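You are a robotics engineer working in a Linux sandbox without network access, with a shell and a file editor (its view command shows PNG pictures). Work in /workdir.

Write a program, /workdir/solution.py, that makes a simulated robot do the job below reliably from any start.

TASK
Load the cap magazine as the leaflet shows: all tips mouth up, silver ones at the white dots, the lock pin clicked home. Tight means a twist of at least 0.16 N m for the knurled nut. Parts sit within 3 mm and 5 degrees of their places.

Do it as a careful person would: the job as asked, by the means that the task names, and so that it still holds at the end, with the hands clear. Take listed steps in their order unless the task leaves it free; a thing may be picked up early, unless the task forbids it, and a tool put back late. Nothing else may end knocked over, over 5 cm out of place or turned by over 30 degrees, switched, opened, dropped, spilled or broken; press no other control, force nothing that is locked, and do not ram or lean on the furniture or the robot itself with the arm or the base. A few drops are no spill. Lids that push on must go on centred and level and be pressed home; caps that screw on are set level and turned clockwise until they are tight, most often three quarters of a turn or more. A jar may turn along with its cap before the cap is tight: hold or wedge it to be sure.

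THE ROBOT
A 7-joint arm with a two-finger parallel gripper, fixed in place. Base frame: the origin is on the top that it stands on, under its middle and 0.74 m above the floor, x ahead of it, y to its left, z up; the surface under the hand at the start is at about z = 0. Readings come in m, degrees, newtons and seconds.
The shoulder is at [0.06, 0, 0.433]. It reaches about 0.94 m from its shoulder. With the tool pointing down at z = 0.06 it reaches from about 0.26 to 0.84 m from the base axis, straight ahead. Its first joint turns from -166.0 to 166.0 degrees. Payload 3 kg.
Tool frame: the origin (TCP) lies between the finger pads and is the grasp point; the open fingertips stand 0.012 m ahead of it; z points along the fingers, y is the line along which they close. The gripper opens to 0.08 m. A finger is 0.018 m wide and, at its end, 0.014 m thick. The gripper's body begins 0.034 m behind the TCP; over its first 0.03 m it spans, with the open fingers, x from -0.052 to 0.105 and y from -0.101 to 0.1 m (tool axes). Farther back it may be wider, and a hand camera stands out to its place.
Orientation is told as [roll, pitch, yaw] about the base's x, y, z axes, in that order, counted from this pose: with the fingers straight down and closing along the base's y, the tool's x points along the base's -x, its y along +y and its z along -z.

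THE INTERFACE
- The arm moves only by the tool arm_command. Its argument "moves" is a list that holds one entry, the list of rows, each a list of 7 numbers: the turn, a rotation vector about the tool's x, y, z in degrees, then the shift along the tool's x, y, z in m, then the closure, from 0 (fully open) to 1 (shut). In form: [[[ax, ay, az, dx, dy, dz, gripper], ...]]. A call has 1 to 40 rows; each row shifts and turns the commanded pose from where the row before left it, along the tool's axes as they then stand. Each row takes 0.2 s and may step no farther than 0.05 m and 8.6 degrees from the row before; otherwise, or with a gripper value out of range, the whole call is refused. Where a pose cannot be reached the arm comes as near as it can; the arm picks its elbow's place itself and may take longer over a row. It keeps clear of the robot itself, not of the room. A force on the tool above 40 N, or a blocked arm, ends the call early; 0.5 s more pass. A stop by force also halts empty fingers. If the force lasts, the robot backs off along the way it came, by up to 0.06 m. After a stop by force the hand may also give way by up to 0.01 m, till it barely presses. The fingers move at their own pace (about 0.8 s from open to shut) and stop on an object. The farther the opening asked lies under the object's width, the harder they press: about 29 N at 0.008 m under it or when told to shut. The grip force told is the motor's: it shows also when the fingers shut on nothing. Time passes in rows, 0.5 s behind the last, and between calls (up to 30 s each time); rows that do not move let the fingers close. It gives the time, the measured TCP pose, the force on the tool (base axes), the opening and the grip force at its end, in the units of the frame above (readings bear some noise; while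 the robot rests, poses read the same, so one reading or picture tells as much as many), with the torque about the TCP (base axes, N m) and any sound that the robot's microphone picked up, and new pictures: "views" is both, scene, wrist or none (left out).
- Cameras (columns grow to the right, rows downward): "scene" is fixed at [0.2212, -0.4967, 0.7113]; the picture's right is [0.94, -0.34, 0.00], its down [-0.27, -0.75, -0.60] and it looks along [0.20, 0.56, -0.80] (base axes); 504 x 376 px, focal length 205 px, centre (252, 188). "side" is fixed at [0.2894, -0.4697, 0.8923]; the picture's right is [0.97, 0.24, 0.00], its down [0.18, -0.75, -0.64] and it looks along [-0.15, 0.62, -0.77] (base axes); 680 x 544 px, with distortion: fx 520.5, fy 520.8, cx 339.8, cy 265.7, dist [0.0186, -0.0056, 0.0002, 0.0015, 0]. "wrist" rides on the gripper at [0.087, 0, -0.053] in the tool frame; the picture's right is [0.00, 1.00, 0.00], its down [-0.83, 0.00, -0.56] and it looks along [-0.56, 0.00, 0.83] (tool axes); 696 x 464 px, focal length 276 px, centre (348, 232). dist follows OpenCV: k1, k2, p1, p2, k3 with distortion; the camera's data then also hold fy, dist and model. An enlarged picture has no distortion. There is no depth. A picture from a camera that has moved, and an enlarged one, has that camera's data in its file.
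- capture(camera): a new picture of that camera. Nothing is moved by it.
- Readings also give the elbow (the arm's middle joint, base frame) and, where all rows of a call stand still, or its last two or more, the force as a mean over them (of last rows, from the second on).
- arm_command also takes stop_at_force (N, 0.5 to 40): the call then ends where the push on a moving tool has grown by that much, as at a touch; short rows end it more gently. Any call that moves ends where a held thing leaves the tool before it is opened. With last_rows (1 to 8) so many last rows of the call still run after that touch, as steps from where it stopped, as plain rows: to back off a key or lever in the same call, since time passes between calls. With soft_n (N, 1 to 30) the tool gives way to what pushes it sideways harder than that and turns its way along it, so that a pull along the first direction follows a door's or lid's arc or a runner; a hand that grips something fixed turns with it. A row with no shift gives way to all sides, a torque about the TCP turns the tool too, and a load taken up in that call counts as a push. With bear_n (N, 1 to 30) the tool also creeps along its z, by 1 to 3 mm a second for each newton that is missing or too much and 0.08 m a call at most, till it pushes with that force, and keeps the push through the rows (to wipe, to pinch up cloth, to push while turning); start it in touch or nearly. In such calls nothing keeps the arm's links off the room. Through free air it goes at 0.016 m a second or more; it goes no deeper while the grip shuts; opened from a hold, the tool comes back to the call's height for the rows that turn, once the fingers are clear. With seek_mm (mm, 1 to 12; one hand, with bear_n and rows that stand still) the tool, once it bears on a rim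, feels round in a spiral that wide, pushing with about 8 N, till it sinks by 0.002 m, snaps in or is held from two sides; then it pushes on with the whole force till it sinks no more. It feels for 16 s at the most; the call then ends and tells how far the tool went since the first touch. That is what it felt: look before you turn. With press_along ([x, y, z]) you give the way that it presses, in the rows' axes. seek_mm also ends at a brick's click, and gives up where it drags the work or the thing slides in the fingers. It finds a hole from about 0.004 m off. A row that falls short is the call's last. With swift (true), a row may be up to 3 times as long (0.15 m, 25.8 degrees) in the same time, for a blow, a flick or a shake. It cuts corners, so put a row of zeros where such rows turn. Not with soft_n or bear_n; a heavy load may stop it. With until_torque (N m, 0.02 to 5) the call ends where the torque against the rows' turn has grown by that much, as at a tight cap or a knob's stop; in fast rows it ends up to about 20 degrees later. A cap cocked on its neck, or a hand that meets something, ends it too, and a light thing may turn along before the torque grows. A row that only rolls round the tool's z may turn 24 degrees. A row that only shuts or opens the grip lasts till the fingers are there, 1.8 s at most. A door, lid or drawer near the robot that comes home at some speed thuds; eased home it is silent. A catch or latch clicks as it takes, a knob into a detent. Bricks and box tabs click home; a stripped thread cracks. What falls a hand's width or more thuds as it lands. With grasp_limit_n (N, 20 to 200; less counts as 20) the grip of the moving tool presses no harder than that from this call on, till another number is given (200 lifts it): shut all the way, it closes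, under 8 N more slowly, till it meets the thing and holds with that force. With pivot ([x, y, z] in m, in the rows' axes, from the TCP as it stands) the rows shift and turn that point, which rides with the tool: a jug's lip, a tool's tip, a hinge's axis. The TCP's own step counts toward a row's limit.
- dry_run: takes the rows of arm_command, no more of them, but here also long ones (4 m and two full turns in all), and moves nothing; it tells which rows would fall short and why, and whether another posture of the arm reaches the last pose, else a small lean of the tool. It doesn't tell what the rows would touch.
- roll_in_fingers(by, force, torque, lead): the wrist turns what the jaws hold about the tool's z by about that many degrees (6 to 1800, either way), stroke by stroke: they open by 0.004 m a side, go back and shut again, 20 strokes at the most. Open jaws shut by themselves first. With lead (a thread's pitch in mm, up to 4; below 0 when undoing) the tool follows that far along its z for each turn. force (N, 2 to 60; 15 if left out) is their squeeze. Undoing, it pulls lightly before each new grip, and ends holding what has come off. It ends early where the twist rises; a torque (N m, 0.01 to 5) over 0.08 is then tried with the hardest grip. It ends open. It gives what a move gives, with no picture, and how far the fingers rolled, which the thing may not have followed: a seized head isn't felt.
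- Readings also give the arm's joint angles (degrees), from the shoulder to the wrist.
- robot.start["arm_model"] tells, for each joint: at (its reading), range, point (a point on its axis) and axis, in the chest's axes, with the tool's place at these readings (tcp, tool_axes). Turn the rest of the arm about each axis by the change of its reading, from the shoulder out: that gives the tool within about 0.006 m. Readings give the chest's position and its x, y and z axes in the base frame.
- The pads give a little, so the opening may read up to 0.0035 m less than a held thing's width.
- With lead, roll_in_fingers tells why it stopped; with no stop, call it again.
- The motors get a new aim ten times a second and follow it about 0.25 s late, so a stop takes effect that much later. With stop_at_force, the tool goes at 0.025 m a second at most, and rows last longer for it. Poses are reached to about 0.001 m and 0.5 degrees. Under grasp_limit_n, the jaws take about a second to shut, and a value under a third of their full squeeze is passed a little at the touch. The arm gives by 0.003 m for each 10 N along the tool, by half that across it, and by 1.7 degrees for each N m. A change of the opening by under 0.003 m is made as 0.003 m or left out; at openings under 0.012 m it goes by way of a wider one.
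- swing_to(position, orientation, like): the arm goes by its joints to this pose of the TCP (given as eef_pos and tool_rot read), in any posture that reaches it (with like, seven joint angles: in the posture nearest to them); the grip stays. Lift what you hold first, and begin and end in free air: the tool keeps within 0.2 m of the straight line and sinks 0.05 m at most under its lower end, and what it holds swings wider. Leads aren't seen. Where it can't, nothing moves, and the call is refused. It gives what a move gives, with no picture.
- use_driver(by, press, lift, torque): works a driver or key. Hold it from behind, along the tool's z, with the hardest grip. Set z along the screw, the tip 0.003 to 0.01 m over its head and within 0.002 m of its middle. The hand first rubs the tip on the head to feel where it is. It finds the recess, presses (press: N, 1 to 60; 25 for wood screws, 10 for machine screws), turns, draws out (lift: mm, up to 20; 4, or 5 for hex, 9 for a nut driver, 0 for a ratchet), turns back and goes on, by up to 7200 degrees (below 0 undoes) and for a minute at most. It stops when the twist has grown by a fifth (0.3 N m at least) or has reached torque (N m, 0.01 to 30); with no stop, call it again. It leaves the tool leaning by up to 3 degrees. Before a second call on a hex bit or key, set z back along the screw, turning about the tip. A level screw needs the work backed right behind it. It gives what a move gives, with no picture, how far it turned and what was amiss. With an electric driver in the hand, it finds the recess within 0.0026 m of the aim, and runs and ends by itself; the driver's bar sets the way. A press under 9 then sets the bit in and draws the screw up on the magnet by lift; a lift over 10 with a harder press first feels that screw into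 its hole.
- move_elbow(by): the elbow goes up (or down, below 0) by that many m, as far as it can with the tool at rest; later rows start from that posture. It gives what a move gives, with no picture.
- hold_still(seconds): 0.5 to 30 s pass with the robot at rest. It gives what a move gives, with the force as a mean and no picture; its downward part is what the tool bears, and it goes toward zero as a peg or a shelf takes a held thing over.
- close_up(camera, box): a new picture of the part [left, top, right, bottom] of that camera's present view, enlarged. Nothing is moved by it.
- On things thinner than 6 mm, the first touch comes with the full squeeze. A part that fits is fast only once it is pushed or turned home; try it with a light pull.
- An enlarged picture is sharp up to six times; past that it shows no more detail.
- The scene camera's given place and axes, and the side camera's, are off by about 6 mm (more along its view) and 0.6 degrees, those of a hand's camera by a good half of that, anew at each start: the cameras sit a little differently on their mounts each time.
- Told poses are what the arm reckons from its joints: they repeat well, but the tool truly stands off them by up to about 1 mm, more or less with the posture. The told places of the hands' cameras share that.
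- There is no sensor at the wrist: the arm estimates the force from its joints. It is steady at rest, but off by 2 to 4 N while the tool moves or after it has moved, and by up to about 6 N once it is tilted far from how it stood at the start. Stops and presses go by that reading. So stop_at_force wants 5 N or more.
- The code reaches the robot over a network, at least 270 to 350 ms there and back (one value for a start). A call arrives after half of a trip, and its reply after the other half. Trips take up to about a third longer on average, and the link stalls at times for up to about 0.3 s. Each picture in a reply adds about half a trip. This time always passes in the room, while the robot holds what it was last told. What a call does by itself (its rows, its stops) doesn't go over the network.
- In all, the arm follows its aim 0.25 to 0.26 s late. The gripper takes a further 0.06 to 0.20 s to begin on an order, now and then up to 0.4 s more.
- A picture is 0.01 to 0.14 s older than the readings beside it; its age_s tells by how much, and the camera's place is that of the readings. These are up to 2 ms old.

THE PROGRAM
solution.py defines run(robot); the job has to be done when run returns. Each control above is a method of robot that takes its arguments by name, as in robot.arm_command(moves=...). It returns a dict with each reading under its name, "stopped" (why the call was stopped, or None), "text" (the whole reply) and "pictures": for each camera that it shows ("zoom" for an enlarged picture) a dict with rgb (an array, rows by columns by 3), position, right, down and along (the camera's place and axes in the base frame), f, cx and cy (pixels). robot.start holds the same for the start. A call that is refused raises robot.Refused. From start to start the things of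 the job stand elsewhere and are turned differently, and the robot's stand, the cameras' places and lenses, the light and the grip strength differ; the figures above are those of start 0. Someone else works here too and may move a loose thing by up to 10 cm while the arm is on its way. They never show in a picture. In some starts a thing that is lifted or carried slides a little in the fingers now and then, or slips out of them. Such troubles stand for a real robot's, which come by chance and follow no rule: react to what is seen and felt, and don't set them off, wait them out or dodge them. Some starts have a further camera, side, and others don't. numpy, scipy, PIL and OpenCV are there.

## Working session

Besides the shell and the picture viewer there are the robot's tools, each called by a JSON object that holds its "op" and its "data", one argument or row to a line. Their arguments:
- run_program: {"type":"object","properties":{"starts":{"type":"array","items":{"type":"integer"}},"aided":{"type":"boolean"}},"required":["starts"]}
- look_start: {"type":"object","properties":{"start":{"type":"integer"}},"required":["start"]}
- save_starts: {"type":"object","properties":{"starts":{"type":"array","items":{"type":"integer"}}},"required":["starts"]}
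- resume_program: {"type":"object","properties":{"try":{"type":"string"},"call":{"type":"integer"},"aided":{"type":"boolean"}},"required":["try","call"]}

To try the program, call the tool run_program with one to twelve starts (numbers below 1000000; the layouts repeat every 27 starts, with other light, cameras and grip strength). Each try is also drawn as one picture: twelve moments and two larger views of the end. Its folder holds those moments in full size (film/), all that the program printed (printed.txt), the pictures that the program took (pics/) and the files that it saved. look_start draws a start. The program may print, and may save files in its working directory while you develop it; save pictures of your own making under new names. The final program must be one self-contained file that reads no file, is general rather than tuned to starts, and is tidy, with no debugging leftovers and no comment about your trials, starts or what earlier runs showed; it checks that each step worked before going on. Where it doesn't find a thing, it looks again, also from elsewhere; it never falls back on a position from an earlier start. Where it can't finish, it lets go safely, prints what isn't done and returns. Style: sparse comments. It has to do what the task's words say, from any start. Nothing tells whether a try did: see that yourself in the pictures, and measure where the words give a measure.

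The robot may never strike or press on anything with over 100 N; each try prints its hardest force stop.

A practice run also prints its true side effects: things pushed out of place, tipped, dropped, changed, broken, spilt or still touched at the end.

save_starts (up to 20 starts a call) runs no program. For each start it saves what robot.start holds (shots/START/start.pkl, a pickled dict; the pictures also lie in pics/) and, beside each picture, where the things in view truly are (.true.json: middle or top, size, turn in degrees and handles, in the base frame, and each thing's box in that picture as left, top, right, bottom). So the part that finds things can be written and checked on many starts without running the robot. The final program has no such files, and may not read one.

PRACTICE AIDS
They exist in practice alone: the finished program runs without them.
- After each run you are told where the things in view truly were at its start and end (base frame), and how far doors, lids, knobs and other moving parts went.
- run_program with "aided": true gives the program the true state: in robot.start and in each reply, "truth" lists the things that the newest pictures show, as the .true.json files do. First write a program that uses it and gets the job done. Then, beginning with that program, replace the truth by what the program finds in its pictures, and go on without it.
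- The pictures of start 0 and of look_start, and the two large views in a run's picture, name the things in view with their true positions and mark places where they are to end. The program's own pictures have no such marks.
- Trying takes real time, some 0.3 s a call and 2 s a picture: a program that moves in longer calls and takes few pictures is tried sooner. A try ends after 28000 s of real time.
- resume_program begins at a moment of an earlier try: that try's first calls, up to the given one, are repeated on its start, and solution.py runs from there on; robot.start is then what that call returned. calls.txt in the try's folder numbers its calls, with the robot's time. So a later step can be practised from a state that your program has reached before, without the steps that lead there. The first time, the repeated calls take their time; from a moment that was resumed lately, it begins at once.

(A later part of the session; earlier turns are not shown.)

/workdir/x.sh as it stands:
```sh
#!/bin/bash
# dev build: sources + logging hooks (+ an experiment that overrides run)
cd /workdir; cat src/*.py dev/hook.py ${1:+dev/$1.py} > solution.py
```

```bash
cd /workdir && cat src/a_geometry.py src/b_robot.py src/c_arm.py
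```

```text
"""Loads the cap magazine: wheel, silver tips, copper tips, cover, nut, lock pin."""
import heapq
import itertools
import re
from functools import cached_property

import cv2
import numpy as np
from scipy.optimize import least_squares
from scipy.spatial.transform import Rotation

UP = np.array([0.0, 0.0, 1.0])
DOWNWARD = np.diag([-1.0, 1.0, -1.0])


class Trouble(Exception):
    """A step did not work out."""


class Again(Trouble):
    """A step has to be planned anew; nothing has been lost from sight."""


class OutOfReach(Again):
    """The arm can't take a pose."""


# ---------------------------------------------------------------- geometry

def turn(axis, degrees):
    a = np.radians(np.asarray(degrees, float))
    i, j = (axis + 1) % 3, (axis + 2) % 3
    M = np.zeros(a.shape + (3, 3))
    M[..., axis, axis] = 1
    M[..., i, i] = M[..., j, j] = np.cos(a)
    M[..., j, i] = np.sin(a)
    M[..., i, j] = -np.sin(a)
    return M


def spin(vector):
    return Rotation.from_rotvec(vector).as_matrix()


def attitude(yaw, tilt=0.0):
    """Tool axes; a positive tilt lifts the camera's side."""
    return turn(2, yaw) @ turn(1, tilt) @ DOWNWARD


def heading(degrees):
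    a = np.radians(degrees)
    return np.stack([np.cos(a), np.sin(a), 0 * a], -1)


def bearing(v):
    return np.degrees(np.arctan2(v[..., 1], v[..., 0]))


def wrap(degrees, period=360):
    return (degrees + period / 2) % period - period / 2


def length(v):
    return np.linalg.norm(v, axis=-1)


def unit(v):
    return v / np.maximum(length(v), 1e-12)[..., None]


def apart(a, b):
    return length(np.asarray(a)[..., :2] - np.asarray(b)[..., :2])


def at_height(p, z):
    return np.array([p[0], p[1], z])


def angle_between(a, b):
    return np.degrees(np.arccos(np.clip((unit(a) * unit(b)).sum(-1), -1, 1)))


def rotation_between(A, B):
    return np.degrees(np.arccos(np.clip(((A * B).sum((-1, -2)) - 1) / 2, -1, 1)))


def swivel(a, b):
    """The least rotation that takes direction a to direction b."""
    return spin(unit(np.cross(a, b)) * np.radians(angle_between(a, b)))


class Solid:
    """A convex obstacle, given by its outward planes and its corners."""

    def __init__(self, normals, corners):
        self.normals, self.corners = unit(np.array(normals, float)), np.array(corners, float)
        self.offsets = (self.normals @ self.corners.T).max(1)
        self.low, self.high = self.corners.min(0), self.corners.max(0)

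    def distance(self, P):
        return (self.normals @ P.T - self.offsets[:, None]).max(0)

    def placed(self, p, R):
        return Solid(self.normals @ R.T, p + self.corners @ R.T)


def prism(outline, normals, bottom, top):
    return Solid([*normals, UP, -UP], [at_height(c, z) for c in outline for z in (bottom, top)])


def column(r, bottom, top, at=(0, 0)):
    around = heading(np.arange(0, 360, 22.5))
    return prism(at_height(at, 0) + r * around, around, bottom, top)


def slab(x, y, bottom, top, at=(0, 0)):
    outline = [(at[0] + i * x, at[1] + j * y) for i in (-1, 1) for j in (-1, 1)]
    return prism(outline, heading(np.arange(0, 360, 90.0)), bottom, top)


def clearance(P, solids, radii=0.0, cap=0.04, beneath=True):
    """The least distance of each of n sets of points or balls (n x k x 3) from the solids, or from those not beneath it."""
    out = np.full(len(P), cap)
    low, high = P.min(1) - cap - np.max(radii), P.max(1) + cap + np.max(radii)
    if not beneath:
        low[:, 2] += cap - 0.0005
    for s in solids:
        near = ((low < s.high) & (high > s.low)).all(1)
        if near.any():
            d = s.distance(P[near].reshape(-1, 3)).reshape(-1, P.shape[1]) - radii
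            out[near] = np.minimum(out[near], d.min(1))
    return out


# ---------------------------------------------------------------- the robot's shape and kinematics

SHOULDER = np.array([0.06, 0.0, 0.433])
UPPER_ARM, FOREARM = np.array([0.0825, 0, 0.316]), np.array([-0.0825, 0, 0.384])
WRIST_TO_TOOL = np.array([-0.088, 0, 0.207])
LIMITS = np.array([[-164, 164], [-99, 99], [-164, 164], [6, 174], [-164, 164], [-33, 179], [-209, 119]], float)
FULL_GAP = 0.08
PAD = np.array([0, 0, 0.0036])
CAMERA_AT = np.array([0.0868, 0, -0.0534])
CAMERA_AXES = np.array([[0, -0.8268, -0.5625], [1, 0, 0], [0, -0.5625, 0.8268]])

# Balls (x, y, z, r in mm) on each link, from the shoulder to the hand.
LINK_BALLS = [np.array(balls) / 1000 for balls in (
    [(0, -75, 0, 58), (0, -35, -60, 60)],
    [(0, 75, 0, 58), (0, 35, 60, 60), (0, 0, 120, 58), (0, 0, 180, 58)],
    [(-82, 0, -80, 60), (-40, 35, -35, 58), (0, 60, 0, 55)],
    [(0, -60, 0, 55), (-40, -35, 40, 58), (-82, 0, 90, 58)],
    [(0, 0, -230, 58), (0, 40, -180, 50), (0, 80, -130, 34), (0, 90, -80, 36), (0, 80, -5, 53), (0, 30, 0, 50)],
    [(0, -5, 0, 50), (-45, 0, 0, 50), (-88, 0, -35, 50), (-88, 0, 15, 48)],
    [(0, 0, -135, 48), (0, -70, -125, 28), (0, 78, -108, 26), (0, -75, -68, 36), (0, 75, -68, 36),
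     (93, 0, -65, 26), (-40, 0, -64, 26)])]
BALL_RADII = np.concatenate([b[:, 3] for b in LINK_BALLS])
BALL_LINK = np.concatenate([[i] * len(b) for i, b in enumerate(LINK_BALLS)])
BALL_PAIRS = np.nonzero((BALL_LINK[None] - BALL_LINK[:, None] >= 3)
                        | ((BALL_LINK[None] == 6) & (BALL_LINK[:, None] == 4)))
OUTER_BALLS = (BALL_LINK >= 2) & (np.arange(len(BALL_LINK)) < len(BALL_LINK) - 4)
STAND = [slab(0.175, 0.175, 0.068, 0.101, (-0.028, 0.044)), column(0.112, 0, 0.07), column(0.076, 0.1, 0.24, SHOULDER),
         slab(0.092, 0.085, 0.1, 0.24, (-0.005, 0)), column(0.06, 0.24, 0.49, SHOULDER), column(0.04, 0.1, 1.5, (-0.17, 0.175))]
TABLE = slab(2, 2, -0.1, 0)
LEVERS = np.array([0.6, 0.65, 0.5, 0.5, 0.25, 0.25, 0.12]) * np.pi / 180


def shell(lo, hi, step):
    """Points on the faces of a box given in mm."""
    axes = [np.linspace(a, b, int(np.ceil((b - a) / step)) + 1) for a, b in zip(lo, hi)]
    P = np.stack(np.meshgrid(*axes), -1).reshape(-1, 3)
    return P[((P == lo) | (P == hi)).any(1)] / 1000


FINGER = np.vstack([shell((-9, 0, -5), (9, 14, 9.5), 7.5), shell((-6.5, 0, 12), (6.5, 14, 12.3), 14),
                    shell((-10, 11, -15), (10, 20, -14), 10), shell((-11, 12, -34), (11, 26, -22), 14)])
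FINGER_OUTLINES = [shell((-10, -0.5, -6), (10, 15, 13), 30),
                   np.vstack([shell((-10, 3, -6), (10, 15, -5), 30), shell((-12, 10, -36), (12, 27, -20), 30)])]
CAMERA_BODY = shell((-17, -14, -26), (17, 14, 1), 14) @ CAMERA_AXES.T + CAMERA_AT
HAND = np.vstack([shell((-20, -101, -42), (20, 101, -34), 11), shell((-24, -101, -106), (24, 101, -56), 26),
                  shell((-53, -18, -84), (-30, 18, -45), 13), shell((30, -8, -92), (75, 8, -68), 16), CAMERA_BODY])


def finger_points(gap):
    finger = FINGER + [0, gap / 2, 0]
    return np.vstack([finger, finger * [1, -1, 1]])


def place_points(points, p, R):
    return p[..., None, :] + points @ np.swapaxes(R, -1, -2)


def chain(q):
    """The place and axes of each link for joint readings q."""
    R1 = turn(2, q[..., 0])
    R2 = R1 @ turn(1, q[..., 1])
    R3 = R2 @ turn(2, q[..., 2])
    R4 = R3 @ turn(1, q[..., 3])
    R5 = R4 @ turn(2, q[..., 4])
    R6 = R5 @ turn(1, q[..., 5])
    elbow = SHOULDER + R3 @ UPPER_ARM
    wrist = elbow + R4 @ FOREARM
    shoulder = np.broadcast_to(SHOULDER, elbow.shape)
    return [(shoulder, R1), (shoulder, R2), (elbow, R3), (elbow, R4), (wrist, R5), (wrist, R6),
            (wrist + R6 @ WRIST_TO_TOOL, R6 @ turn(2, q[..., 6]))]


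def postures(p, R, q7=np.arange(-203.0, 116.0, 3.0)):
    """The elbow-up postures that put the tool at this pose, one for each feasible last-joint angle."""
    R6 = R @ turn(2, -q7)
    d = p - R6 @ WRIST_TO_TOOL - SHOULDER
    a, b = length(UPPER_ARM), length(FOREARM)
    found = []
    with np.errstate(invalid='ignore'):
        q4 = np.degrees(np.arccos((length(d) ** 2 - a * a - b * b) / (2 * a * b))) + angle_between(UPPER_ARM, FOREARM)
        v4 = turn(1, -q4) @ UPPER_ARM + FOREARM
        v6 = np.einsum('nij,ni->nj', R6, d)
        roll = np.degrees(np.arcsin(-v6[:, 1] / v4[:, 0]))
        for q5 in (roll, wrap(180 - roll)):
            q6 = wrap(np.degrees(np.arctan2(v4[:, 0] * np.cos(np.radians(q5)), v4[:, 2])
                                 - np.arctan2(v6[:, 0], v6[:, 2])))
            R3 = R6 @ turn(1, -q6) @ turn(2, -q5) @ turn(1, -q4)
            for s in (1, -1):
                found.append(np.stack([bearing(s * R3[:, :, 2]), s * np.degrees(np.arccos(R3[:, 2, 2])),
                                       bearing(s * R3[:, 2] * [-1, 1, 0]), q4, q5, q6, q7], 1))
    q = np.vstack(found)
    return q[(joint_room(q) > 2) & (abs(q[:, 2]) < 110) & (q[:, 3] > 30)]


def joint_room(q):
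    return np.minimum(q - LIMITS[:, 0], LIMITS[:, 1] - q).min(-1)


def arm_clearance(q, solids):
    """How far each posture keeps from the arm itself and from the solids."""
    balls = np.concatenate([place_points(b[:, :3], *link) for b, link in zip(LINK_BALLS, chain(q))], 1)
    i, j = BALL_PAIRS
    own = (length(balls[:, i] - balls[:, j]) - BALL_RADII[i] - BALL_RADII[j]).min(1)
    return own, clearance(balls[:, OUTER_BALLS], solids, BALL_RADII[OUTER_BALLS])


def best_posture(p, R, solids, near, keep=0.07):
    """The easiest clear posture for a tool pose and its cost, or (None, inf)."""
    q = postures(p, R)
    if not len(q):
        return None, np.inf
    own, room = arm_clearance(q, solids)
    room = np.minimum(own + 0.005, room)
    cost = (0.12 * abs(q[:, 2]) + 0.06 * abs(q[:, 4]) + keep * length(q - near)
            + 1.5 * np.maximum(18 - joint_room(q), 0) + 0.8 * np.maximum(55 - q[:, 3], 0) + 600 * (0.04 - room))
    cost[room < 0.004] = np.inf
    k = cost.argmin()
    return (q[k], cost[k]) if np.isfinite(cost[k]) else (None, np.inf)


def route(start, goal, points, solids, rng):
    """Postures from start to goal, joined by straight joint moves that keep the arm and the tool's points clear."""
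    def state(q):
        p, R = chain(q)[-1]
        own, room = arm_clearance(q, solids)
        return p, own, np.minimum(room, clearance(place_points(points, p, R), solids))

    ends, own_at_ends, room_at_ends = state(np.array([start, goal]))

    def clear(q):
        p, own, room = state(q)
        need = (room_at_ends - 0.002 + 0.15 * length(p[:, None] - ends)).min(1)
        return (room > np.minimum(need, 0.02)) & (own > min(0, own_at_ends.min()) - 0.001)

    def passable(a, b):
        q = np.linspace(a, b, int(abs(b - a) @ LEVERS / 0.012) + 3)[1:-1]
        return clear(q[len(q) % 5 // 2::5]).all() and clear(q).all()

    if passable(start, goal):
        return [goal]
    vias = [best_posture(p + h * UP, R, solids, q, 0.5)[0]
            for q in (start, goal) for p, R in [chain(q)[-1]] for h in (0.04, 0.1, 0.18, 0.3)]
    scattered = (start + rng.uniform(-0.1, 1.1, (400, 1)) * (goal - start) + [0, -8, 0, -12, 0, 0, 0]
                 + rng.normal(size=(400, 7)) * rng.uniform(0.2, 1, (400, 1)) * [25, 20, 20, 25, 30, 25, 40])
    vias = np.vstack([q for q in vias if q is not None] + [scattered[joint_room(scattered) > 3]])
    nodes = np.vstack([start, goal, vias[clear(vias)][:90]])
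    cost = length((nodes[:, None] - nodes) * LEVERS) + 0.15
    queue, came_from = [(0, 0, 0, 0)], {}
    for _ in range(2500):
        if not queue:
            break
        _, spent, node, parent = heapq.heappop(queue)
        if node in came_from or (node and not passable(nodes[parent], nodes[node])):
            continue
        came_from[node] = parent
        if node == 1:
            way = [1]
            while came_from[way[-1]]:
                way.append(came_from[way[-1]])
            return list(nodes[way[::-1]])
        for k in range(1, len(nodes)):
            if k not in came_from:
                heapq.heappush(queue, (spent + cost[node, k] + 1.3 * cost[k, 1] * (k != 1), spent + cost[node, k], k, node))
    raise OutOfReach('no clear way for the arm')


# ---------------------------------------------------------------- moving

THREAD_PITCH = 1.25


class Arm:
    """Keeps the readings and the commanded pose (aim, axes), from which all rows are counted."""

    def __init__(self, robot):
        self.robot = robot
        self.take(robot.start)
        self.aim, self.axes = self.p, self.R
        self.closure = float(np.clip(1 - self.gap / FULL_GAP, 0, 1))

    def take(self, reply):
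        self.p = np.array(reply['eef_pos'], float)
        self.R = Rotation.from_euler('xyz', reply['tool_rot'], degrees=True).as_matrix() @ DOWNWARD
        self.q = np.array(reply['joint angles'], float)
        self.gap = reply['finger_gap']
        self.stopped = reply['stopped']
        self.text = reply['text']

    def rows(self, way, step):
        poses, rows = [(self.aim, self.axes)], []
        for goal, axes in way:
            p, R = poses[-1]
            vector = Rotation.from_matrix(R.T @ axes).as_rotvec()
            n = int(max(1, np.ceil(length(goal - p) / step), np.ceil(np.degrees(length(vector)) / 6)))
            for i in range(1, n + 1):
                shift = poses[-1][1].T @ (goal - p) / n
                rows.append([*np.degrees(vector / n).tolist(), *shift.tolist(), self.closure])
                poses.append((p + (goal - p) * i / n, R @ spin(vector * i / n)))
        return poses, rows

    def follow(self, way, step=0.012, **options):
        """Straight moves through poses; False if the arm was stopped."""
        poses, rows = self.rows(way, step)
        for first in range(0, len(rows), 40):
            self.take(self.robot.arm_command(moves=[rows[first:first + 40]], **options))
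            if self.stopped:
                row = re.search(r'row (\d+)', self.stopped)
                k = min(first + (int(row[1]) if row else 1), len(rows))
                (start, _), (end, self.axes) = poses[k - 1], poses[k]
                self.aim = start + unit(end - start) * ((self.p - start) @ unit(end - start))
                if 'measured' in self.stopped or length(self.aim - self.p) > 0.003 or rotation_between(self.axes, self.R) > 1.5:
                    self.aim, self.axes = self.p, self.R
                return False
        self.aim, self.axes = poses[-1]
        return True

    def move(self, p, R=None, step=0.012, **options):
        return self.follow([(p, self.axes if R is None else R)], step, **options)

    def feel(self, p, force=7, step=0.004):
        """Moves on to p until it touches something; True if it got there."""
        for _ in range(4):
            before = self.p
            if self.move(p, step=step, stop_at_force=force):
                return length(self.p - p) < 0.008
            if length(self.p - before) < 0.001:
                break
        return False

    def seek(self, force, width):
        """Bears down and feels round for a hole."""
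        self.take(self.robot.arm_command(moves=[[[0] * 6 + [self.closure]] * 3], bear_n=force, seek_mm=width,
                                         press_along=(self.R.T @ -UP).tolist()))
        self.aim, self.axes = self.p, self.R

    def roll(self, degrees, torque):
        """Turns what is between the fingers along a thread, stroke by stroke; ends open."""
        self.take(self.robot.roll_in_fingers(by=degrees, force=20, torque=torque, lead=np.copysign(THREAD_PITCH, degrees).item()))
        self.aim, self.axes, self.closure = self.p, self.R, float(np.clip(1 - self.gap / FULL_GAP, 0, 1))

    def reaches(self, way):
        return 'would fall short' not in self.robot.dry_run(moves=[self.rows(way, 0.02)[1]])['text']

    def settle(self, p, R):
        """Takes out the small errors that friction leaves."""
        self.move(p, R)
        for _ in range(3):
            self.rest()
            if apart(p, self.p) < 0.0003 and rotation_between(R, self.R) < 0.4:
                break
            self.move(self.aim + p - self.p, R @ self.R.T @ self.axes)

    def swing(self, q, splits=2):
        """A straight joint move, in parts if it is long or refused."""
        start = self.q
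        if abs(q - start).max() < 100:
            p, R = chain(q)[-1]
            angles = Rotation.from_matrix(R @ DOWNWARD).as_euler('xyz', degrees=True)
            try:
                self.take(self.robot.swing_to(position=p.tolist(), orientation=angles.tolist(), like=q.tolist()))
                self.aim, self.axes = (self.p, self.R) if self.stopped else (p, R)
                return not self.stopped
            except self.robot.Refused:
                if not splits:
                    return self.follow(list(zip(*chain(np.linspace(start, q, 7)[1:])[-1])), 0.03) and length(self.p - p) < 0.01
                splits -= 1
        return self.swing((start + q) / 2, splits) and self.swing(q, splits)

    def set_gap(self, gap):
        closure = float(np.clip(1 - gap / FULL_GAP, 0, 1))
        if closure != self.closure:
            self.closure = closure
            if not self.move(self.aim):
                self.move(self.aim)

    def rest(self):
        self.take(self.robot.hold_still(seconds=0.5))
```

```bash
cd /workdir && ./x.sh && cat src/d_picture.py src/e_shapes.py src/f_kinds.py
```

```text
# ---------------------------------------------------------------- pictures

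class Camera:
    """The hand camera: where the robot believes it (at, axes, in the tool's axes), and its offset from there."""

    def __init__(self, first):
        self.f, self.size = first['f'], np.array(np.shape(first['rgb'])[1::-1])
        self.at, self.axes, self.offset = CAMERA_AT, CAMERA_AXES, np.zeros(6)


class Picture:
    def __init__(self, data, camera, gap):
        self.rgb, self.camera, self.gap = np.asarray(data['rgb']), camera, gap
        self.size = np.array(self.rgb.shape[1::-1])
        self.f, self.middle = data['f'], np.array([data['cx'], data['cy']], float)
        u, _, v = np.linalg.svd(np.stack([data['right'], data['down'], data['along']], 1).astype(float))
        self.told_at, self.told_axes = np.array(data['position'], float), u @ v
        self.tool_R = self.told_axes @ camera.axes.T
        self.tool_p = self.told_at - self.tool_R @ camera.at

    @property
    def eye(self):
        return self.told_at + self.told_axes @ self.camera.offset[:3]

    @property
    def axes(self):
        return self.told_axes @ spin(self.camera.offset[3:])

    def project(self, P):
        d = (P - self.eye) @ self.axes
        return d[..., :2] / np.maximum(d[..., 2:], 1e-3) * self.f + self.middle

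    def ground(self, uv, z):
        ray = np.concatenate([(uv - self.middle) / self.f, np.ones_like(uv[..., :1])], -1) @ self.axes.T
        return self.eye + ray * ((z - self.eye[2]) / np.minimum(ray[..., 2:], -0.05))

    def scale(self, p):
        """Pixels per metre at p."""
        return self.f / length(p - self.eye)

    def sample(self, image, uv):
        flat = (np.clip(uv, -9, 9999).reshape(-1, uv.shape[-2], 2) - 0.5).astype(np.float32)
        return cv2.remap(image, flat, None, cv2.INTER_LINEAR).reshape(uv.shape[:-1] + image.shape[2:])

    def paint(self, mask, P, value):
        uv = self.project(P[(P - self.eye) @ self.axes[:, 2] > 0.005])
        if len(uv) > 2:
            cv2.fillConvexPoly(mask, cv2.convexHull(np.clip(uv, -2e4, 2e4).astype(np.int32)), value)

    @cached_property
    def clear(self):
        """1 where the fingers are not in the way."""
        mask = np.ones(self.rgb.shape[:2], np.float32)
        for side in (1, -1):
            for piece in FINGER_OUTLINES:
                self.paint(mask, place_points((piece + [0, self.gap / 2, 0]) * [1, side, 1], self.tool_p, self.tool_R), 0)
        return mask

    @cached_property
    def soft(self):
        return cv2.GaussianBlur(np.sqrt(self.rgb.astype(np.float32) / 255), (0, 0), 1.0)

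    @cached_property
    def slopes(self):
        """The structure tensor (trace, difference, cross term) in units of the picture's grain."""
        gy, gx = np.gradient(self.soft, axis=(0, 1))
        tensor = np.stack([(gx * gx + gy * gy).sum(2), (gx * gx - gy * gy).sum(2), 2 * (gx * gy).sum(2)], -1)
        return tensor / (9 * np.percentile(tensor[::3, ::3, 0], 35) + 0.003 ** 2)

    def directions(self, blur):
        """The doubled direction of edges, of length 1 where they are distinct."""
        tensor = cv2.GaussianBlur(self.slopes, (0, 0), max(blur / 2, 0.3))
        return cv2.GaussianBlur(tensor[..., 1:] / (tensor[..., :1] + 1), (0, 0), max(blur / 2, 0.3)) * self.clear[..., None]

    @cached_property
    def colours(self):
        """Brightness, warmth and greenness, as logarithms against the table's blue."""
        log = np.log(cv2.GaussianBlur(self.rgb, (0, 0), 0.8).astype(np.float32) + 10)
        r, g, b = np.moveaxis(log, 2, 0)
        blue = (b - r > 0.22) & (b - g > 0.06) & (g - r > 0.1) & (g > 4.1)
        if blue.mean() > 0.03:
            blue &= b - r > 0.75 * np.percentile((b - r)[blue], 70)
        r, g, b = np.moveaxis(log - (np.median(log[blue], 0) if blue.mean() > 0.02 else np.log([115, 160, 205])), 2, 0)
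        return np.stack([(r + g + b) / 3, r - b, g - (r + b) / 2], -1).astype(np.float32)

    @cached_property
    def odd(self):
        """1 where something else than the table shows."""
        coarse = np.clip(self.colours * 100 + 128, 0, 255).astype(np.uint8)
        local = self.colours - (cv2.medianBlur(coarse, 31).astype(np.float32) - 128) / 100
        bright, warm, green = np.moveaxis(self.colours, 2, 0)
        return ((abs(warm) > 0.22) | (abs(green) > 0.15) | (bright < -0.95)
                | (local[..., 1] > 0.1) | (local[..., 0] > 0.2) & (bright > -0.2)).astype(np.uint8)

    @cached_property
    def table(self):
        """The outline of the table top in the picture."""
        _, labels, stats, _ = cv2.connectedComponentsWithStats(cv2.erode(1 - self.odd, np.ones((5, 5), np.uint8)))
        blue = np.bincount(labels.ravel(), ((abs(self.colours[..., 1]) < 0.12) & (abs(self.colours[..., 0]) < 0.4)).ravel())
        blue[0] = 0
        mask = (blue >= 0.2 * blue.max())[labels].astype(np.uint8)
        return np.vstack(cv2.findContours(mask, cv2.RETR_EXTERNAL, cv2.CHAIN_APPROX_NONE)[0])[:, 0]


# ---------------------------------------------------------------- matching edges

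def ring(r, z, n, at=(0, 0), arc=(0, 360), face=1, hole=False):
    """Edge points in mm, each with its tangent and the normals of the two faces that meet there."""
    out = heading(arc[0] + (np.arange(n) + 0.5) * (arc[1] - arc[0]) / n)
    up = np.tile(face * UP, (n, 1))
    return np.stack([np.array([*at, z]) + r * out, np.cross(UP, out), up, up if hole else out], 1)


def line(a, b, z, n):
    a, b = np.array([*a, z], float), np.array([*b, z], float)
    up = np.tile(UP, (n, 1))
    return np.stack([a + np.outer((np.arange(n) + 0.5) / n, b - a), np.tile(unit(b - a), (n, 1)), up, up], 1)


def rectangle(x, y, z, n, corner=0, at=0):
    return np.vstack([line((at + s * x, corner - y), (at + s * x, y - corner), z, n) for s in (1, -1)]
                     + [line((at + corner - x, s * y), (at + x - corner, s * y), z, n) for s in (1, -1)])


def dee(r, flat, z):
    a = np.degrees(np.arccos(flat / r))
    half = 0.85 * np.sqrt(r * r - flat * flat)
    return np.vstack([ring(r, z, 14, arc=(a + 5, 355 - a), hole=True), line((flat, -half), (flat, half), z, 6)])


class Shape:
    """The edges of a thing; profile lists (r, z) up its round side, which gives its silhouette."""

    def __init__(self, *outlines, profile=()):
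        self.points, self.tangents, self.faces, self.walls = np.moveaxis(np.vstack(outlines), 1, 0)
        self.points = self.points / 1000
        stations = [(np.add(a, np.subtract(b, a) * (i + 0.5) / n), unit(np.array([b[1] - a[1], a[0] - b[0]], float)))
                    for a, b, n in profile for i in range(n)]
        self.sides, self.normals = np.moveaxis(np.reshape(stations, (-1, 2, 2)), 1, 0)
        self.sides = self.sides / 1000

    def edges(self, p, R, eye):
        """The points and tangents that show from the eye, in the thing's own axes."""
        e = (eye - p) @ R
        view = e - self.points
        shown = ((view * self.faces).sum(1) > 0.1 * length(view)) | ((view * self.walls).sum(1) > 0.1 * length(view))
        P, T = [self.points[shown]], [self.tangents[shown]]
        (r, z), (nr, nz) = self.sides.T, self.normals.T
        cosine = (nr * r - nz * (e[2] - z)) / (nr * max(length(e[:2]), 1e-6))
        ok = abs(cosine) < 0.95
        for side in (1, -1):
            out = heading(bearing(e) + side * np.degrees(np.arccos(cosine[ok])))
            P.append(out * r[ok, None] + UP * z[ok, None])
            T.append(np.cross(out * nr[ok, None] + UP * nz[ok, None], unit(e - P[-1])))
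        return np.vstack(P), np.vstack(T)


def edge_normals(picture, P, T):
    uv = picture.project(P)
    t = unit(picture.project(P + 1e-4 * T) - uv)
    return uv, np.stack([t[:, 1], -t[:, 0]], 1)


def match(picture, shape, centres, turns, step, pivot=np.zeros(3)):
    """The best of these turns and places for the shape's pivot: (score from 0 to 1, p, R)."""
    middle = centres.mean(0)
    field = picture.directions(min(0.7 * step * picture.scale(middle), 9))
    best = (-1, middle, turns[0])
    for R in turns:
        P, T = shape.edges(middle - R @ pivot, R, picture.eye)
        P, T = (P - pivot) @ R.T, T @ R.T
        uv, n = edge_normals(picture, middle + P, T)
        doubled = np.stack([n[:, 0] ** 2 - n[:, 1] ** 2, 2 * n[:, 0] * n[:, 1]], 1).astype(np.float32)
        found = picture.sample(field, picture.project(centres[:, None] + P)).reshape(len(centres), -1)
        scores = found @ doubled.ravel() / max(picture.sample(picture.clear, uv[None]).sum(), 0.6 * len(P))
        k = scores.argmax()
        if scores[k] > best[0]:
            best = (scores[k], centres[k] - R @ pivot, R)
    return best


def grid(middle, reach, step, axes=np.eye(3)[:2]):
    g = np.arange(-round(reach / step), round(reach / step) + 1) * step
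    offsets = np.stack(np.meshgrid(g, g), -1).reshape(-1, 2)
    return middle + offsets[length(offsets) <= reach + step / 2] @ axes


class EdgePoints:
    """Where a picture shows the edges of a shape that stands about at (p, R)."""

    def __init__(self, picture, shape, p, R, reach):
        P, T = shape.edges(p, R, picture.eye)
        uv, n = edge_normals(picture, p + P @ R.T, T @ R.T)
        self.picture, self.scale = picture, picture.scale(p)
        span = max(reach * self.scale, 2.0)
        s = np.linspace(-1, 1, 2 * int(min(2 * span, 25)) + 1)
        probes = uv[:, None] + n[:, None] * (s * span)[:, None]
        shown = picture.sample(picture.clear, probes).min(1) > 0.99
        trace, difference, cross = np.moveaxis(picture.sample(picture.slopes, probes), 2, 0)
        along = difference * (n[:, :1] ** 2 - n[:, 1:] ** 2) + cross * 2 * n[:, :1] * n[:, 1:]
        normal = [picture.sample(picture.soft, probes + k * n[:, None]) for k in (0.75, -0.75)]
        strength = length(normal[0] - normal[1])
        k, i = (strength * (1 - 0.3 * s * s)).argmax(1), np.arange(len(P))
        found = shown & (k > 0) & (k < len(s) - 1) & (along[i, k] > 0.5 * (trace[i, k] + 1))
        k, i = k[found], i[found]
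        a, b, c = strength[i, k - 1], strength[i, k], strength[i, k + 1]
        offset = s[k] + np.clip(0.5 * (a - c) / np.minimum(a - 2 * b + c, -1e-9), -1, 1) * (s[1] - s[0])
        self.points, self.normals, self.uv = P[i], n[i], uv[i] + n[i] * offset[:, None] * span
        self.expected = max(shown.sum(), 0.5 * len(P), 1)

    def misses(self, p, R):
        """In mm."""
        return ((self.picture.project(p + self.points @ R.T) - self.uv) * self.normals).sum(1) / self.scale * 1000


def refine(picture, shape, p, R, freedom, reaches):
    """Fits a pose that is free along the rows of freedom (shift, turn): (share of the edges that fit, p, R)."""
    def pose(x):
        twist = x @ freedom
        return p + twist[:3], spin(twist[3:]) @ R

    x = np.zeros(len(freedom))
    for reach in reaches:
        edges = EdgePoints(picture, shape, *pose(x), reach)
        slopes = np.stack([edges.misses(*pose(x + d)) - edges.misses(*pose(x - d)) for d in 0.05 * np.eye(len(x))], 1) / 0.1
        for _ in range(8):
            misses = edges.misses(*pose(x))
            weighted = slopes.T / (1 + (misses / max(250 * reach, 0.15)) ** 2)
            x = x - np.linalg.solve(weighted @ slopes + 0.03 * np.eye(len(x)), weighted @ misses + 0.03 * x)
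    return ((abs(edges.misses(*pose(x))) < 0.25 + 600 / edges.scale).sum() / edges.expected, *pose(x))


ANY_WAY = np.diag([0.002] * 3 + [0.03] * 3)
SLIDING, PLANAR, LEVEL = ANY_WAY[:2], ANY_WAY[[0, 1, 5]], ANY_WAY[[0, 1, 2, 5]]


# ---------------------------------------------------------------- the things

POCKETS = 18 + 36 * np.arange(10)
DOTTED = (18, 126, 162, 270)
POCKET_RING, POST_AT = 0.047, 0.08
WHEEL_SEAT, COVER_SEAT, NUT_SEAT, PIN_SEAT, SHOULDER_TOP, STUD_TOP = 0.026, 0.051, 0.069, 0.055, 0.068, 0.0812


def holes(r, z, n, places):
    return np.vstack([ring(r, z, n, at, hole=True) for at in places])


UPRIGHT, LYING, INVERTED = turn(1, [0, 90, 180])


class Kind:
    """rests: (axes, height of the origin) on a flat top; period: how it repeats about its axis, 0 if it is round."""

    def __init__(self, name, shape, solids, radius, period, rests=((UPRIGHT, 0),), middle=0.0):
        self.name, self.shape, self.solids, self.radius, self.period = name, shape, solids, radius, period
        self.rests, self.middle = rests, middle * UP
        self.corners = np.vstack([s.corners for s in solids])
        self.extent = length(self.corners - self.middle).max()


DRUM = Kind('drum', Shape(ring(67.8, 32, 48), ring(63.3, 32, 30, hole=True), ring(8.8, 50.5, 20, (80, 0)),
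                          holes(3, 50.5, 12, [(80, 0)]), rectangle(97.3, 77.3, 11.6, 9, 4)),
            [slab(0.0973, 0.0773, 0, 0.0116), column(0.068, 0, 0.032), column(0.008, 0, SHOULDER_TOP),
             column(0.004, 0, STUD_TOP), column(0.0088, 0, 0.0505, (POST_AT, 0))], 0.068, 360, middle=0.032)
WHEEL = Kind('wheel', Shape(ring(60.3, 13.2, 30), holes(8.3, 13.2, 8, 47 * heading(POCKETS)[:, :2]),
                            holes(3.6, 13.3, 12, 31 * heading(DOTTED)[:, :2]), ring(14.9, 25, 12), dee(8.4, 5.5, 25)),
             [column(0.0605, 0, 0.0132), column(0.015, 0, 0.025)], 0.06, 360, middle=0.013)
COVER = Kind('cover', Shape(ring(14.9, 17.9, 24), dee(8.4, 5.5, 17.9), ring(64, 4, 40, arc=(22, 338)),
                            holes(4.05, 4, 12, [(80, 0)]), holes(7.1, 4, 12, [(0, 47)]),
                            line((62, 21.2), (85, 10.8), 4, 8), line((62, -21.2), (85, -10.8), 4, 8)),
             [column(0.064, 0, 0.004), slab(0.016, 0.014, 0, 0.004, (0.076, 0)), column(0.015, 0, 0.018)], 0.064, 360, middle=0.004)
NUT = Kind('nut', Shape(ring(15.1, 16, 30), holes(4.25, 16, 12, [(0, 0)]), ring(15.1, 5.9, 24, face=-1),
                        profile=[((15.1, 6), (15.1, 15), 3)]),
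           [column(0.015, 0, 0.016)], 0.015, 0, middle=0.011)
TIP = Shape(ring(8, 22.8, 24), holes(6.25, 22.8, 20, [(0, 0)]),
            profile=[((3, 0), (5.6, 2), 1), ((5.6, 2), (7.4, 4.5), 1), ((7.4, 4.5), (8, 8), 2), ((8, 8), (8, 21), 5)])
SILVER, COPPER = (Kind(f'{metal} tip', TIP, [column(0.008, 0, 0.0228)], 0.008, 0, ((UPRIGHT, 0), (LYING, 0.008)), 0.013)
                  for metal in ('silver', 'copper'))
SUNK_TIP = Kind('tip', Shape(ring(8, 22.8, 24), holes(6.25, 22.8, 20, [(0, 0)]), profile=[((8, 14), (8, 21), 3)]),
                [column(0.008, 0.015, 0.0228)], 0.008, 0, middle=0.019)
PIN = Kind('pin', Shape(ring(8, 0, 20, face=-1), ring(6.4, 19, 14), ring(1.6, -20, 6, face=-1),
                        profile=[((1.6, -20), (2.7, -16), 2), ((2.7, -16), (2.7, -1), 5), ((8, 1), (8, 16.5), 8),
                                 ((8, 17), (6.4, 19), 1)]),
           [column(0.008, 0, 0.019), column(0.003, -0.02, 0)], 0.008, 0, ((LYING, 0.008), (UPRIGHT, 0.021)), 0.009)
SUNK_PIN = Kind('pin', Shape(ring(8, 0, 20, face=-1), ring(6.4, 19, 14), profile=[((8, 1), (8, 16.5), 8), ((8, 17), (6.4, 19), 1)]),
                [column(0.008, 0, 0.019)], 0.008, 0, middle=0.009)
HOLES = {'long block': [(x, y) for x in (-20, 20) for y in (-40, 0, 40)],
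         'square block': [(x, y) for x in (-20, 20) for y in (-20, 20)]}
LONG_BLOCK = Kind('long block', Shape(rectangle(36, 57, 15, 14, 6), holes(8.6, 15, 8, HOLES['long block'])),
                  [slab(0.036, 0.057, 0, 0.015)], 0.038, 180, middle=0.015)
SQUARE_BLOCK = Kind('square block', Shape(rectangle(36, 36, 15, 12, 6), holes(8.6, 15, 8, HOLES['square block'])),
                    [slab(0.037, 0.037, 0, 0.015)], 0.038, 90, middle=0.015)
PIN_BLOCK = Kind('pin block', Shape(rectangle(20, 20, 21, 10, 5), holes(3.6, 21, 10, [(0, 0)])),
                 [slab(0.02, 0.02, 0, 0.021)], 0.022, 90, middle=0.021)
CLUTTER = Kind('something', None, [column(0.015, 0, 0.028)], 0.015, 0)
LEAFLET = Kind('leaflet', None, [Solid([(1, 0, 0), (-1, 0, 0), (0, -265, 156.5), (0, 265, 36.5), UP],
                                       [(x, *yz) for x in (-0.215, 0.215)
                                        for yz in ((-0.006, 0), (0.154, 0.272), (0.2, 0))])], 0.2, 360)
WANTED = {WHEEL: 1, SILVER: 4, COPPER: 6, COVER: 1, NUT: 1, PIN: 1}


class Thing:
    def __init__(self, kind, p, R):
        self.kind, self.p, self.R = kind, p, R

    @property
    def middle(self):
        return self.p + self.R @ self.kind.middle

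    @property
    def solids(self):
        return [s.placed(self.p, self.R) for s in self.kind.solids]

    @property
    def yaw(self):
        return bearing(self.R[:, 0])

    def moved(self, p, R):
        return Thing(self.kind, p + R @ self.p, R @ self.R)

    def seen_from(self, p, R):
        return Thing(self.kind, (self.p - p) @ R, R.T @ self.R)


class Room:
    """What is known to be where."""

    def __init__(self):
        self.furniture = [*STAND, TABLE]
        self.drum, self.fixed, self.loose = None, [], []
        self.table = None

    def solids(self, *but):
        return self.furniture + [s for t in self.fixed + self.loose if t not in but for s in t.solids]

    def all(self, *kinds):
        return [t for t in self.loose if t.kind in kinds]

    def seated(self, kind):
        return next((t for t in self.fixed if t.kind is kind), None)

    def floor(self, p, below, *but):
        """The height of the highest top at p that lies lower than below."""
        return max(s.high[2] for s in self.solids(*but)
                   if s is TABLE or (s.high[2] < below and s.distance(at_height(p, s.high[2] - 0.001)[None])[0] < 0))

    def missing(self):
        return [k for k, n in WANTED.items() if sum(t.kind is k for t in self.fixed + self.loose) < n]
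```

```bash
cd /workdir && cat src/g_sight.py
```

```text
# ---------------------------------------------------------------- finding things

SURE = 0.48
OFFSET_SPREAD = np.array([0.004, 0.004, 0.006, 0.006, 0.006, 0.006])
LEAFLET_FACE = np.array([[0.21, 0, 0], [0, 0.1565, 0.265]])


def quality_of(picture, kind, share, p, R):
    return np.sqrt(share * max(match(picture, kind.shape, p[None], [R], 0.0007)[0], 0))


def end_on(held):
    """1 if the camera looks along a held thing's axis, 0 if it looks across it."""
    return abs(unit(PAD - CAMERA_AT) @ held.R[:, 2])


class Sight:
    def __init__(self, arm, room):
        self.arm, self.room, self.camera = arm, room, Camera(arm.robot.start['pictures']['wrist'])

    def picture(self, p=None, radius=None):
        """A new picture, enlarged to that radius round p if one is given."""
        arm, camera = self.arm, self.camera
        if p is None:
            return Picture(arm.robot.capture(camera='wrist')['pictures']['wrist'], camera, arm.gap)
        d = ((p - arm.p) @ arm.R - camera.at) @ camera.axes - camera.offset[:3]
        focal = camera.f / max(d[2], 0.02)
        half = camera.size / 2 * np.clip(2 * radius * focal / camera.size[1], 1 / 6, 1)
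        middle = np.clip(d[:2] * focal + camera.size / 2, half, camera.size - half)
        box = [int(round(x)) for x in (*middle - half, *middle + half)]
        return Picture(arm.robot.close_up(camera='wrist', box=box)['pictures']['zoom'], camera, arm.gap)

    def fit(self, picture, kind, around, reach, rest, floor=0.0, yaw=None, play=180):
        """The best pose of a kind that rests on the floor near a place: (quality, thing)."""
        axes, height = rest
        step = np.clip(max(kind.radius / 12, reach / 12), 0.001, 0.004)
        period = kind.period if axes is UPRIGHT else 360 * (axes is LYING)
        span, pace = min(period / 2, 180 if yaw is None else play), min(np.degrees(1.4 * step / kind.extent), 8)
        turns = turn(2, (yaw or 0) + np.arange(-(span // pace), span // pace + 1) * pace) @ axes
        centres = grid(at_height(around, floor + height + (axes @ kind.middle)[2]), reach, step)
        _, p, R = match(picture, kind.shape, centres, turns, step, kind.middle)
        freedom = PLANAR if period else SLIDING
        _, p, R = refine(picture, kind.shape, p, R, freedom, (1.3 * step, 0.7 * step))
        if kind is WHEEL and span > 18:
            _, p, R = match(picture, kind.shape, p[None], turn(2, POCKETS - 18) @ R, 0.001)
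        share, p, R = refine(picture, kind.shape, p, R, freedom, (0.001, 0.0007))
        return quality_of(picture, kind, share, p, R), Thing(kind, p, R)

    def tint(self, picture, thing):
        """Its middling brightness, its warmth where it is warmest and its middling greenness."""
        mask = np.zeros(picture.rgb.shape[:2], np.uint8)
        body = thing.solids[0].corners
        picture.paint(mask, 0.8 * body + 0.2 * body.mean(0), 1)
        shown = mask * picture.clear > 0
        return np.diag(np.percentile(picture.colours[shown], (50, 75, 50), 0)) if shown.any() else np.full(3, np.nan)

    def metal(self, picture, thing):
        return COPPER if self.tint(picture, thing)[1] > 0.75 else SILVER

    def coloured_right(self, picture, thing):
        bright, warm, green = self.tint(picture, thing)
        if thing.kind is PIN:
            return warm > 0.75 and green < -0.3
        if thing.kind is COPPER:
            return warm > 0.75 and green > -0.35
        if thing.kind is SILVER:
            return warm < 0.75 and bright > -0.9
        return warm < 0.75 and (bright > -0.4 if thing.kind is COVER else bright < 0)

    def find_drum(self, picture):
        cell = 0.003
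        g = np.arange(-0.6, 0.6, cell)
        places = at_height(picture.eye, 0.032) + np.stack([*np.meshgrid(g, g), np.zeros((len(g), len(g)))], -1)
        warm = picture.sample((picture.colours[..., 1] > 0.75).astype(np.float32), picture.project(places))
        r = length(np.stack(np.meshgrid(*[np.arange(-32, 33) * cell] * 2), -1))
        inside, outside = r < 0.064, (r > 0.08) & (r < 0.096)
        score = cv2.filter2D(warm, -1, inside / inside.sum() - outside / outside.sum())
        for _ in range(3):
            spot = places.reshape(-1, 3)[score.argmax()]
            quality, drum = self.fit(self.picture(spot, 0.14), DRUM, spot, 0.018, DRUM.rests[0])
            if quality > 0.42:
                return drum
            score[apart(places, spot) < 0.06] = -1
        return None

    def find_wall(self, picture):
        """The wall stands along the table's edge behind the drum."""
        normals = heading(self.room.drum.yaw + 90 + np.arange(-15, 15.1, 0.5))
        depth = picture.ground(picture.table.astype(float), 0.0) @ normals.T
        edge = np.percentile(depth, 99.5, 0)
        inside = ((picture.table > 4) & (picture.table < picture.size - 4)).all(1)
        k = ((abs(depth[inside] - edge) < 0.005).sum(0) - 2 * abs(np.arange(len(normals)) - 30)).argmax()
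        return slab(1, 2, 0, 2, (edge[k] + 1, 0)).placed(0 * UP, turn(2, bearing(normals[k])))

    def find_leaflet(self, picture):
        """The pose at which its face covers paper, and has the table round it: (score, thing)."""
        bright, warm, _ = np.moveaxis(picture.colours, 2, 0)
        paper = np.where((bright > 0) & (warm > 0.3), 1.0, np.where(picture.odd, -0.2, -1.0))
        rim = [(x, 0) for x in np.linspace(-1, 1, 15)] + [(x, y) for x in (-1, 1) for y in np.linspace(0.05, 1, 10)]
        inward = np.array([(-x * (abs(x) == 1) / 0.21, (y == 0) / 0.308) for x, y in rim])
        drum = self.room.drum
        best = (-1, drum.p + 0.2 * drum.R[:, 1], drum.yaw)
        for reach, step, span, pace in ((0.4, 0.012, 48, 4), (0.018, 0.003, 5, 1)):
            field = cv2.GaussianBlur((paper * picture.clear).astype(np.float32), (0, 0), 0.4 * step * picture.scale(drum.p))
            places, found = grid(best[1], reach, step), []
            for yaw in best[2] + np.arange(-span, span + 1, pace):
                inner, outer = (picture.sample(field, picture.project(
                    places[:, None] + (rim + side * (0.003 + 0.7 * step) * inward) @ LEAFLET_FACE @ turn(2, yaw).T)) for side in (1, -1))
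                score = np.minimum(inner, -outer).clip(0).mean(1) + 0.3 * inner.mean(1)
                found.append((score.max(), places[score.argmax()], yaw))
            best = max(found, key=lambda f: f[0])
        return best[0], Thing(LEAFLET, best[1], turn(2, best[2]))

    def calibrate(self, views):
        """Fits the camera's offset and the drum's pose to views (picture, tool p, tool R); gives how many served."""
        drum, camera = self.room.drum, self.camera
        camera.at = np.mean([(picture.told_at - p) @ R for picture, p, R in views], 0)
        camera.axes = Rotation.from_matrix([R.T @ picture.told_axes for picture, _, R in views]).mean().as_matrix()
        marks = np.vstack([0.066 * heading(np.arange(0, 360, 60)) + 0.032 * UP, [POST_AT, 0, 0.05]])

        def misses(x):
            camera.offset = x[:6] * OFFSET_SPREAD
            drum.p, drum.R = start + x[6:8] @ (0.03 * np.eye(3)[:2]), turn(2, yaw + 4 * x[8])
            return np.concatenate([(picture.project(drum.p + marks @ drum.R.T) - uv).ravel() / picture.scale(drum.p) / spread
                                   for picture, uv, spread in sightings] + [x])

        start, yaw, x = drum.p, drum.yaw, np.zeros(9)
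        for search in (0.02, 0.004):
            sightings = []
            for picture, _, _ in views:
                p, R = max((match(picture, DRUM.shape, grid(drum.p + dz * UP, search, 0.002), [drum.R], 0.002)
                            for dz in np.linspace(-0.6, 0.6, 7) * search), key=lambda found: found[0])[1:]
                share, p, R = refine(picture, DRUM.shape, p, R, ANY_WAY, (0.004, 0.003, 0.002, 0.001, 0.0007))
                if share > 0.55:
                    sightings.append((picture, picture.project(p + marks @ R.T), 0.0004 + 0.002 * length(picture.eye - p)))
            x = least_squares(misses, x, loss='soft_l1', f_scale=2).x
            misses(x)
        return len(sightings)

    def scan(self):
        """Adds the things on the table that are in view and not yet known."""
        picture, room = self.picture(), self.room
        unknown = cv2.fillConvexPoly(np.zeros_like(picture.odd), cv2.convexHull(picture.table), 1) & (picture.clear > 0)
        unknown = cv2.erode(unknown, np.ones((7, 7), np.uint8)) & picture.odd
        for outline in cv2.findContours(unknown, cv2.RETR_LIST, cv2.CHAIN_APPROX_SIMPLE)[0]:
            if cv2.contourArea(outline) < np.pi * (0.013 * picture.f / picture.eye[2]) ** 2:
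                cv2.drawContours(unknown, [outline], 0, 1, -1)

        def explain(solids, margin):
            mask = np.zeros_like(unknown)
            for s in solids:
                picture.paint(mask, s.corners, 1)
            unknown[cv2.dilate(mask, cv2.getStructuringElement(cv2.MORPH_ELLIPSE, (2 * margin + 1,) * 2)) > 0] = 0

        explain(STAND + [s for t in room.fixed for s in t.solids], 4)
        explain([s for t in room.loose if t.kind is not CLUTTER for s in t.solids], 3)
        cell = 0.0015
        g = np.arange(-0.45, 0.45, cell)
        places = at_height(picture.eye, 0.012) + np.stack([*np.meshgrid(g, g), np.zeros((len(g), len(g)))], -1)
        pixels = picture.project(places)
        near = (apart(places, picture.eye) < 0.9 * picture.eye[2]) & (apart(places, SHOULDER) < 0.95)
        for block in room.all(LONG_BLOCK, SQUARE_BLOCK):
            self.scan_block(block)
        for _ in range(45):
            depth = cv2.distanceTransform(picture.sample(unknown, pixels) * near, cv2.DIST_L2, 5) * cell
            spot, radius = places.reshape(-1, 3)[depth.argmax()], depth.max()
            if radius < 0.0035:
                break
            thing = self.identify(spot, radius)
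            if thing:
                self.add(thing)
                explain(thing.solids + (self.scan_block(thing) if thing.kind.name in HOLES else []), 3)
            elif 0.006 < radius < 0.03 and clearance(spot[None, None], room.solids(), beneath=False)[0] > 0.015:
                room.loose.append(Thing(CLUTTER, at_height(spot, 0), UPRIGHT))
            explain([column(0.8 * radius if thing else 1.3 * radius, 0.011, 0.013, spot)], 1)

    def add(self, thing):
        """Enters a thing unless it is known already; it takes the place of what could not be named there."""
        room = self.room
        if all(t.kind is not thing.kind or apart(t.middle, thing.middle) > 0.012 for t in room.loose + room.fixed):
            room.loose = [t for t in room.loose if t.kind is not CLUTTER or apart(t.p, thing.middle) > thing.kind.extent + 0.012]
            room.loose.append(thing)

    def identify(self, spot, radius):
        picture = self.picture(spot, 1.8 * radius + 0.025)
        kinds = [k for k in (*WANTED, LONG_BLOCK, SQUARE_BLOCK, PIN_BLOCK)
                 if (0.012 if k is COVER else 0.4 * k.radius) < radius < 1.6 * k.radius + 0.005
                 and (k.shape is TIP or not any(t.kind is k for t in self.room.loose + self.room.fixed))]
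        found = []
        for kind in kinds:
            reach = 0.012 + 0.4 * abs(kind.radius - radius) + 0.02 * (kind is LONG_BLOCK)
            for rest in kind.rests[:1 if kind is PIN else 2] if kind is not COPPER else ():
                quality, thing = self.fit(picture, kind, spot, reach, rest)
                if kind is SILVER:
                    thing.kind = self.metal(picture, thing)
                if quality > SURE and self.coloured_right(picture, thing):
                    found.append((quality + 2 * min(kind.extent, 0.07) + 0.1 * (rest is kind.rests[0]), thing))
        return max(found, key=lambda f: f[0])[1] if found else None

    def scan_block(self, block):
        """Adds the tips that stand in a block and gives their solids."""
        if apart(block.p, self.arm.p + self.arm.R @ CAMERA_AT) > 0.3:
            return []
        picture, solids = self.picture(block.middle, 0.075), []
        for hole in HOLES[block.kind.name]:
            tip = self.tip_at(picture, block.p + block.R @ np.array([*hole, 4]) / 1000)
            if tip:
                self.add(tip)
                solids += tip.solids
        return solids

    def tip_at(self, picture, p):
        """The tip that stands in a dark hole at p, if there is one; its rim is brighter than what lies round it."""
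        quality, tip = self.fit(picture, SUNK_TIP, p, 0.003, (UPRIGHT, 0), p[2])
        circles = tip.p + 0.0228 * UP + np.multiply.outer([0.0071, 0.0095], heading(np.arange(0, 360, 10)))
        rim, around = np.median(picture.sample(picture.colours, picture.project(circles)), 1)
        if quality > SURE and rim[0] > around[0] - 0.12 and rim[1] < 2:
            return Thing(self.metal(picture, tip), tip.p, tip.R)
        return None

    def confirm(self, thing):
        """The thing as it is seen from close by, or None if it is not about there."""
        kind = thing.kind
        picture = self.picture(thing.middle, kind.extent + 0.016)
        rest = min(kind.rests, key=lambda rest: abs(rest[0][2, 2] - thing.R[2, 2]))
        yaw = bearing(thing.R[:, 2 if rest[0] is LYING else 0])
        quality, seen = self.fit(picture, kind, thing.middle, 0.008, rest, thing.p[2] - rest[1], yaw, 12)
        return seen if quality > SURE and self.coloured_right(picture, seen) else None

    def seated(self, goal):
        """The thing that is seen at its goal in the magazine, or None."""
        picture = self.picture(goal.middle, goal.kind.extent + 0.016)
        if goal.kind.shape is TIP:
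            return self.tip_at(picture, goal.p)
        kind = SUNK_PIN if goal.kind is PIN else goal.kind
        _, seen = self.fit(picture, kind, goal.middle, 0.004, (UPRIGHT, 0), goal.p[2], goal.yaw, 12)
        share, p, R = refine(picture, kind.shape, seen.p, seen.R, LEVEL if kind.period else ANY_WAY[:3], (0.0015, 0.001, 0.0007))
        good = quality_of(picture, kind, share, p, R) > 0.55 and length(p - goal.p) < 0.004
        return Thing(goal.kind, at_height(seen.p, goal.p[2]), seen.R) if good else None

    def drift(self, thing):
        """How far a part of the magazine appears from its place in this posture; notes how it has turned in its play."""
        kind = thing.kind
        picture = self.picture(thing.middle, kind.extent + 0.01)
        _, seen = self.fit(picture, kind, thing.middle, 0.004, (UPRIGHT, 0), thing.p[2], self.room.drum.yaw, 0 if kind is DRUM else 12)
        share, p, R = refine(picture, kind.shape, seen.p, seen.R, LEVEL, (0.002, 0.0015, 0.001, 0.0007))
        if quality_of(picture, kind, share, p, R) < SURE or length(p - thing.p) > 0.006:
            return 0 * UP
        if kind is not DRUM:
            thing.R = R
        return p - thing.p

    def hold(self, held):
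        """How a thing sits in the fingers now (in the tool's axes), or None if it can't be made out."""
        kind, arm = held.kind, self.arm
        picture = self.picture(arm.p + arm.R @ held.middle, 1.3 * kind.extent + 0.012)
        expected = held.moved(picture.tool_p, picture.tool_R)
        x, y, z = picture.tool_R.T
        ray = picture.tool_R @ unit(PAD - CAMERA_AT)
        freedom = ANY_WAY if kind.period else np.array([[*0.002 * z, 0, 0, 0], [*0.00015 * ray, 0, 0, 0], [*0.0003 * y, 0, 0, 0],
                                                        [0, 0, 0, *0.03 * y]])
        pivot = (PAD - held.p) @ held.R
        pitches = np.arange(-10, 11) * 1.5 if kind.period else np.arange(-10, 11) * 4 if end_on(held) < 0.9 else [0]
        turns = [spin(np.radians(pitch) * y) @ expected.R @ turn(2, yaw)
                 for pitch in pitches for yaw in ((-6, -3, 0, 3, 6) if kind.period else (0,))]
        places = grid(picture.tool_p + picture.tool_R @ PAD, 0.011, 0.001, np.array([x * bool(kind.period), z]))
        found = []
        for bonus, (p, R) in ((0.04, (expected.p, expected.R)), (0, match(picture, kind.shape, places, turns, 0.0012, pivot)[1:])):
            share, p, R = refine(picture, kind.shape, p, R, freedom, (0.002, 0.0012, 0.0008, 0.0006))
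            found.append((quality_of(picture, kind, share, p, R) + bonus, Thing(kind, p, R)))
        quality, seen = max(found, key=lambda f: f[0])
        return seen.seen_from(picture.tool_p, picture.tool_R) if quality > 0.4 else None
```

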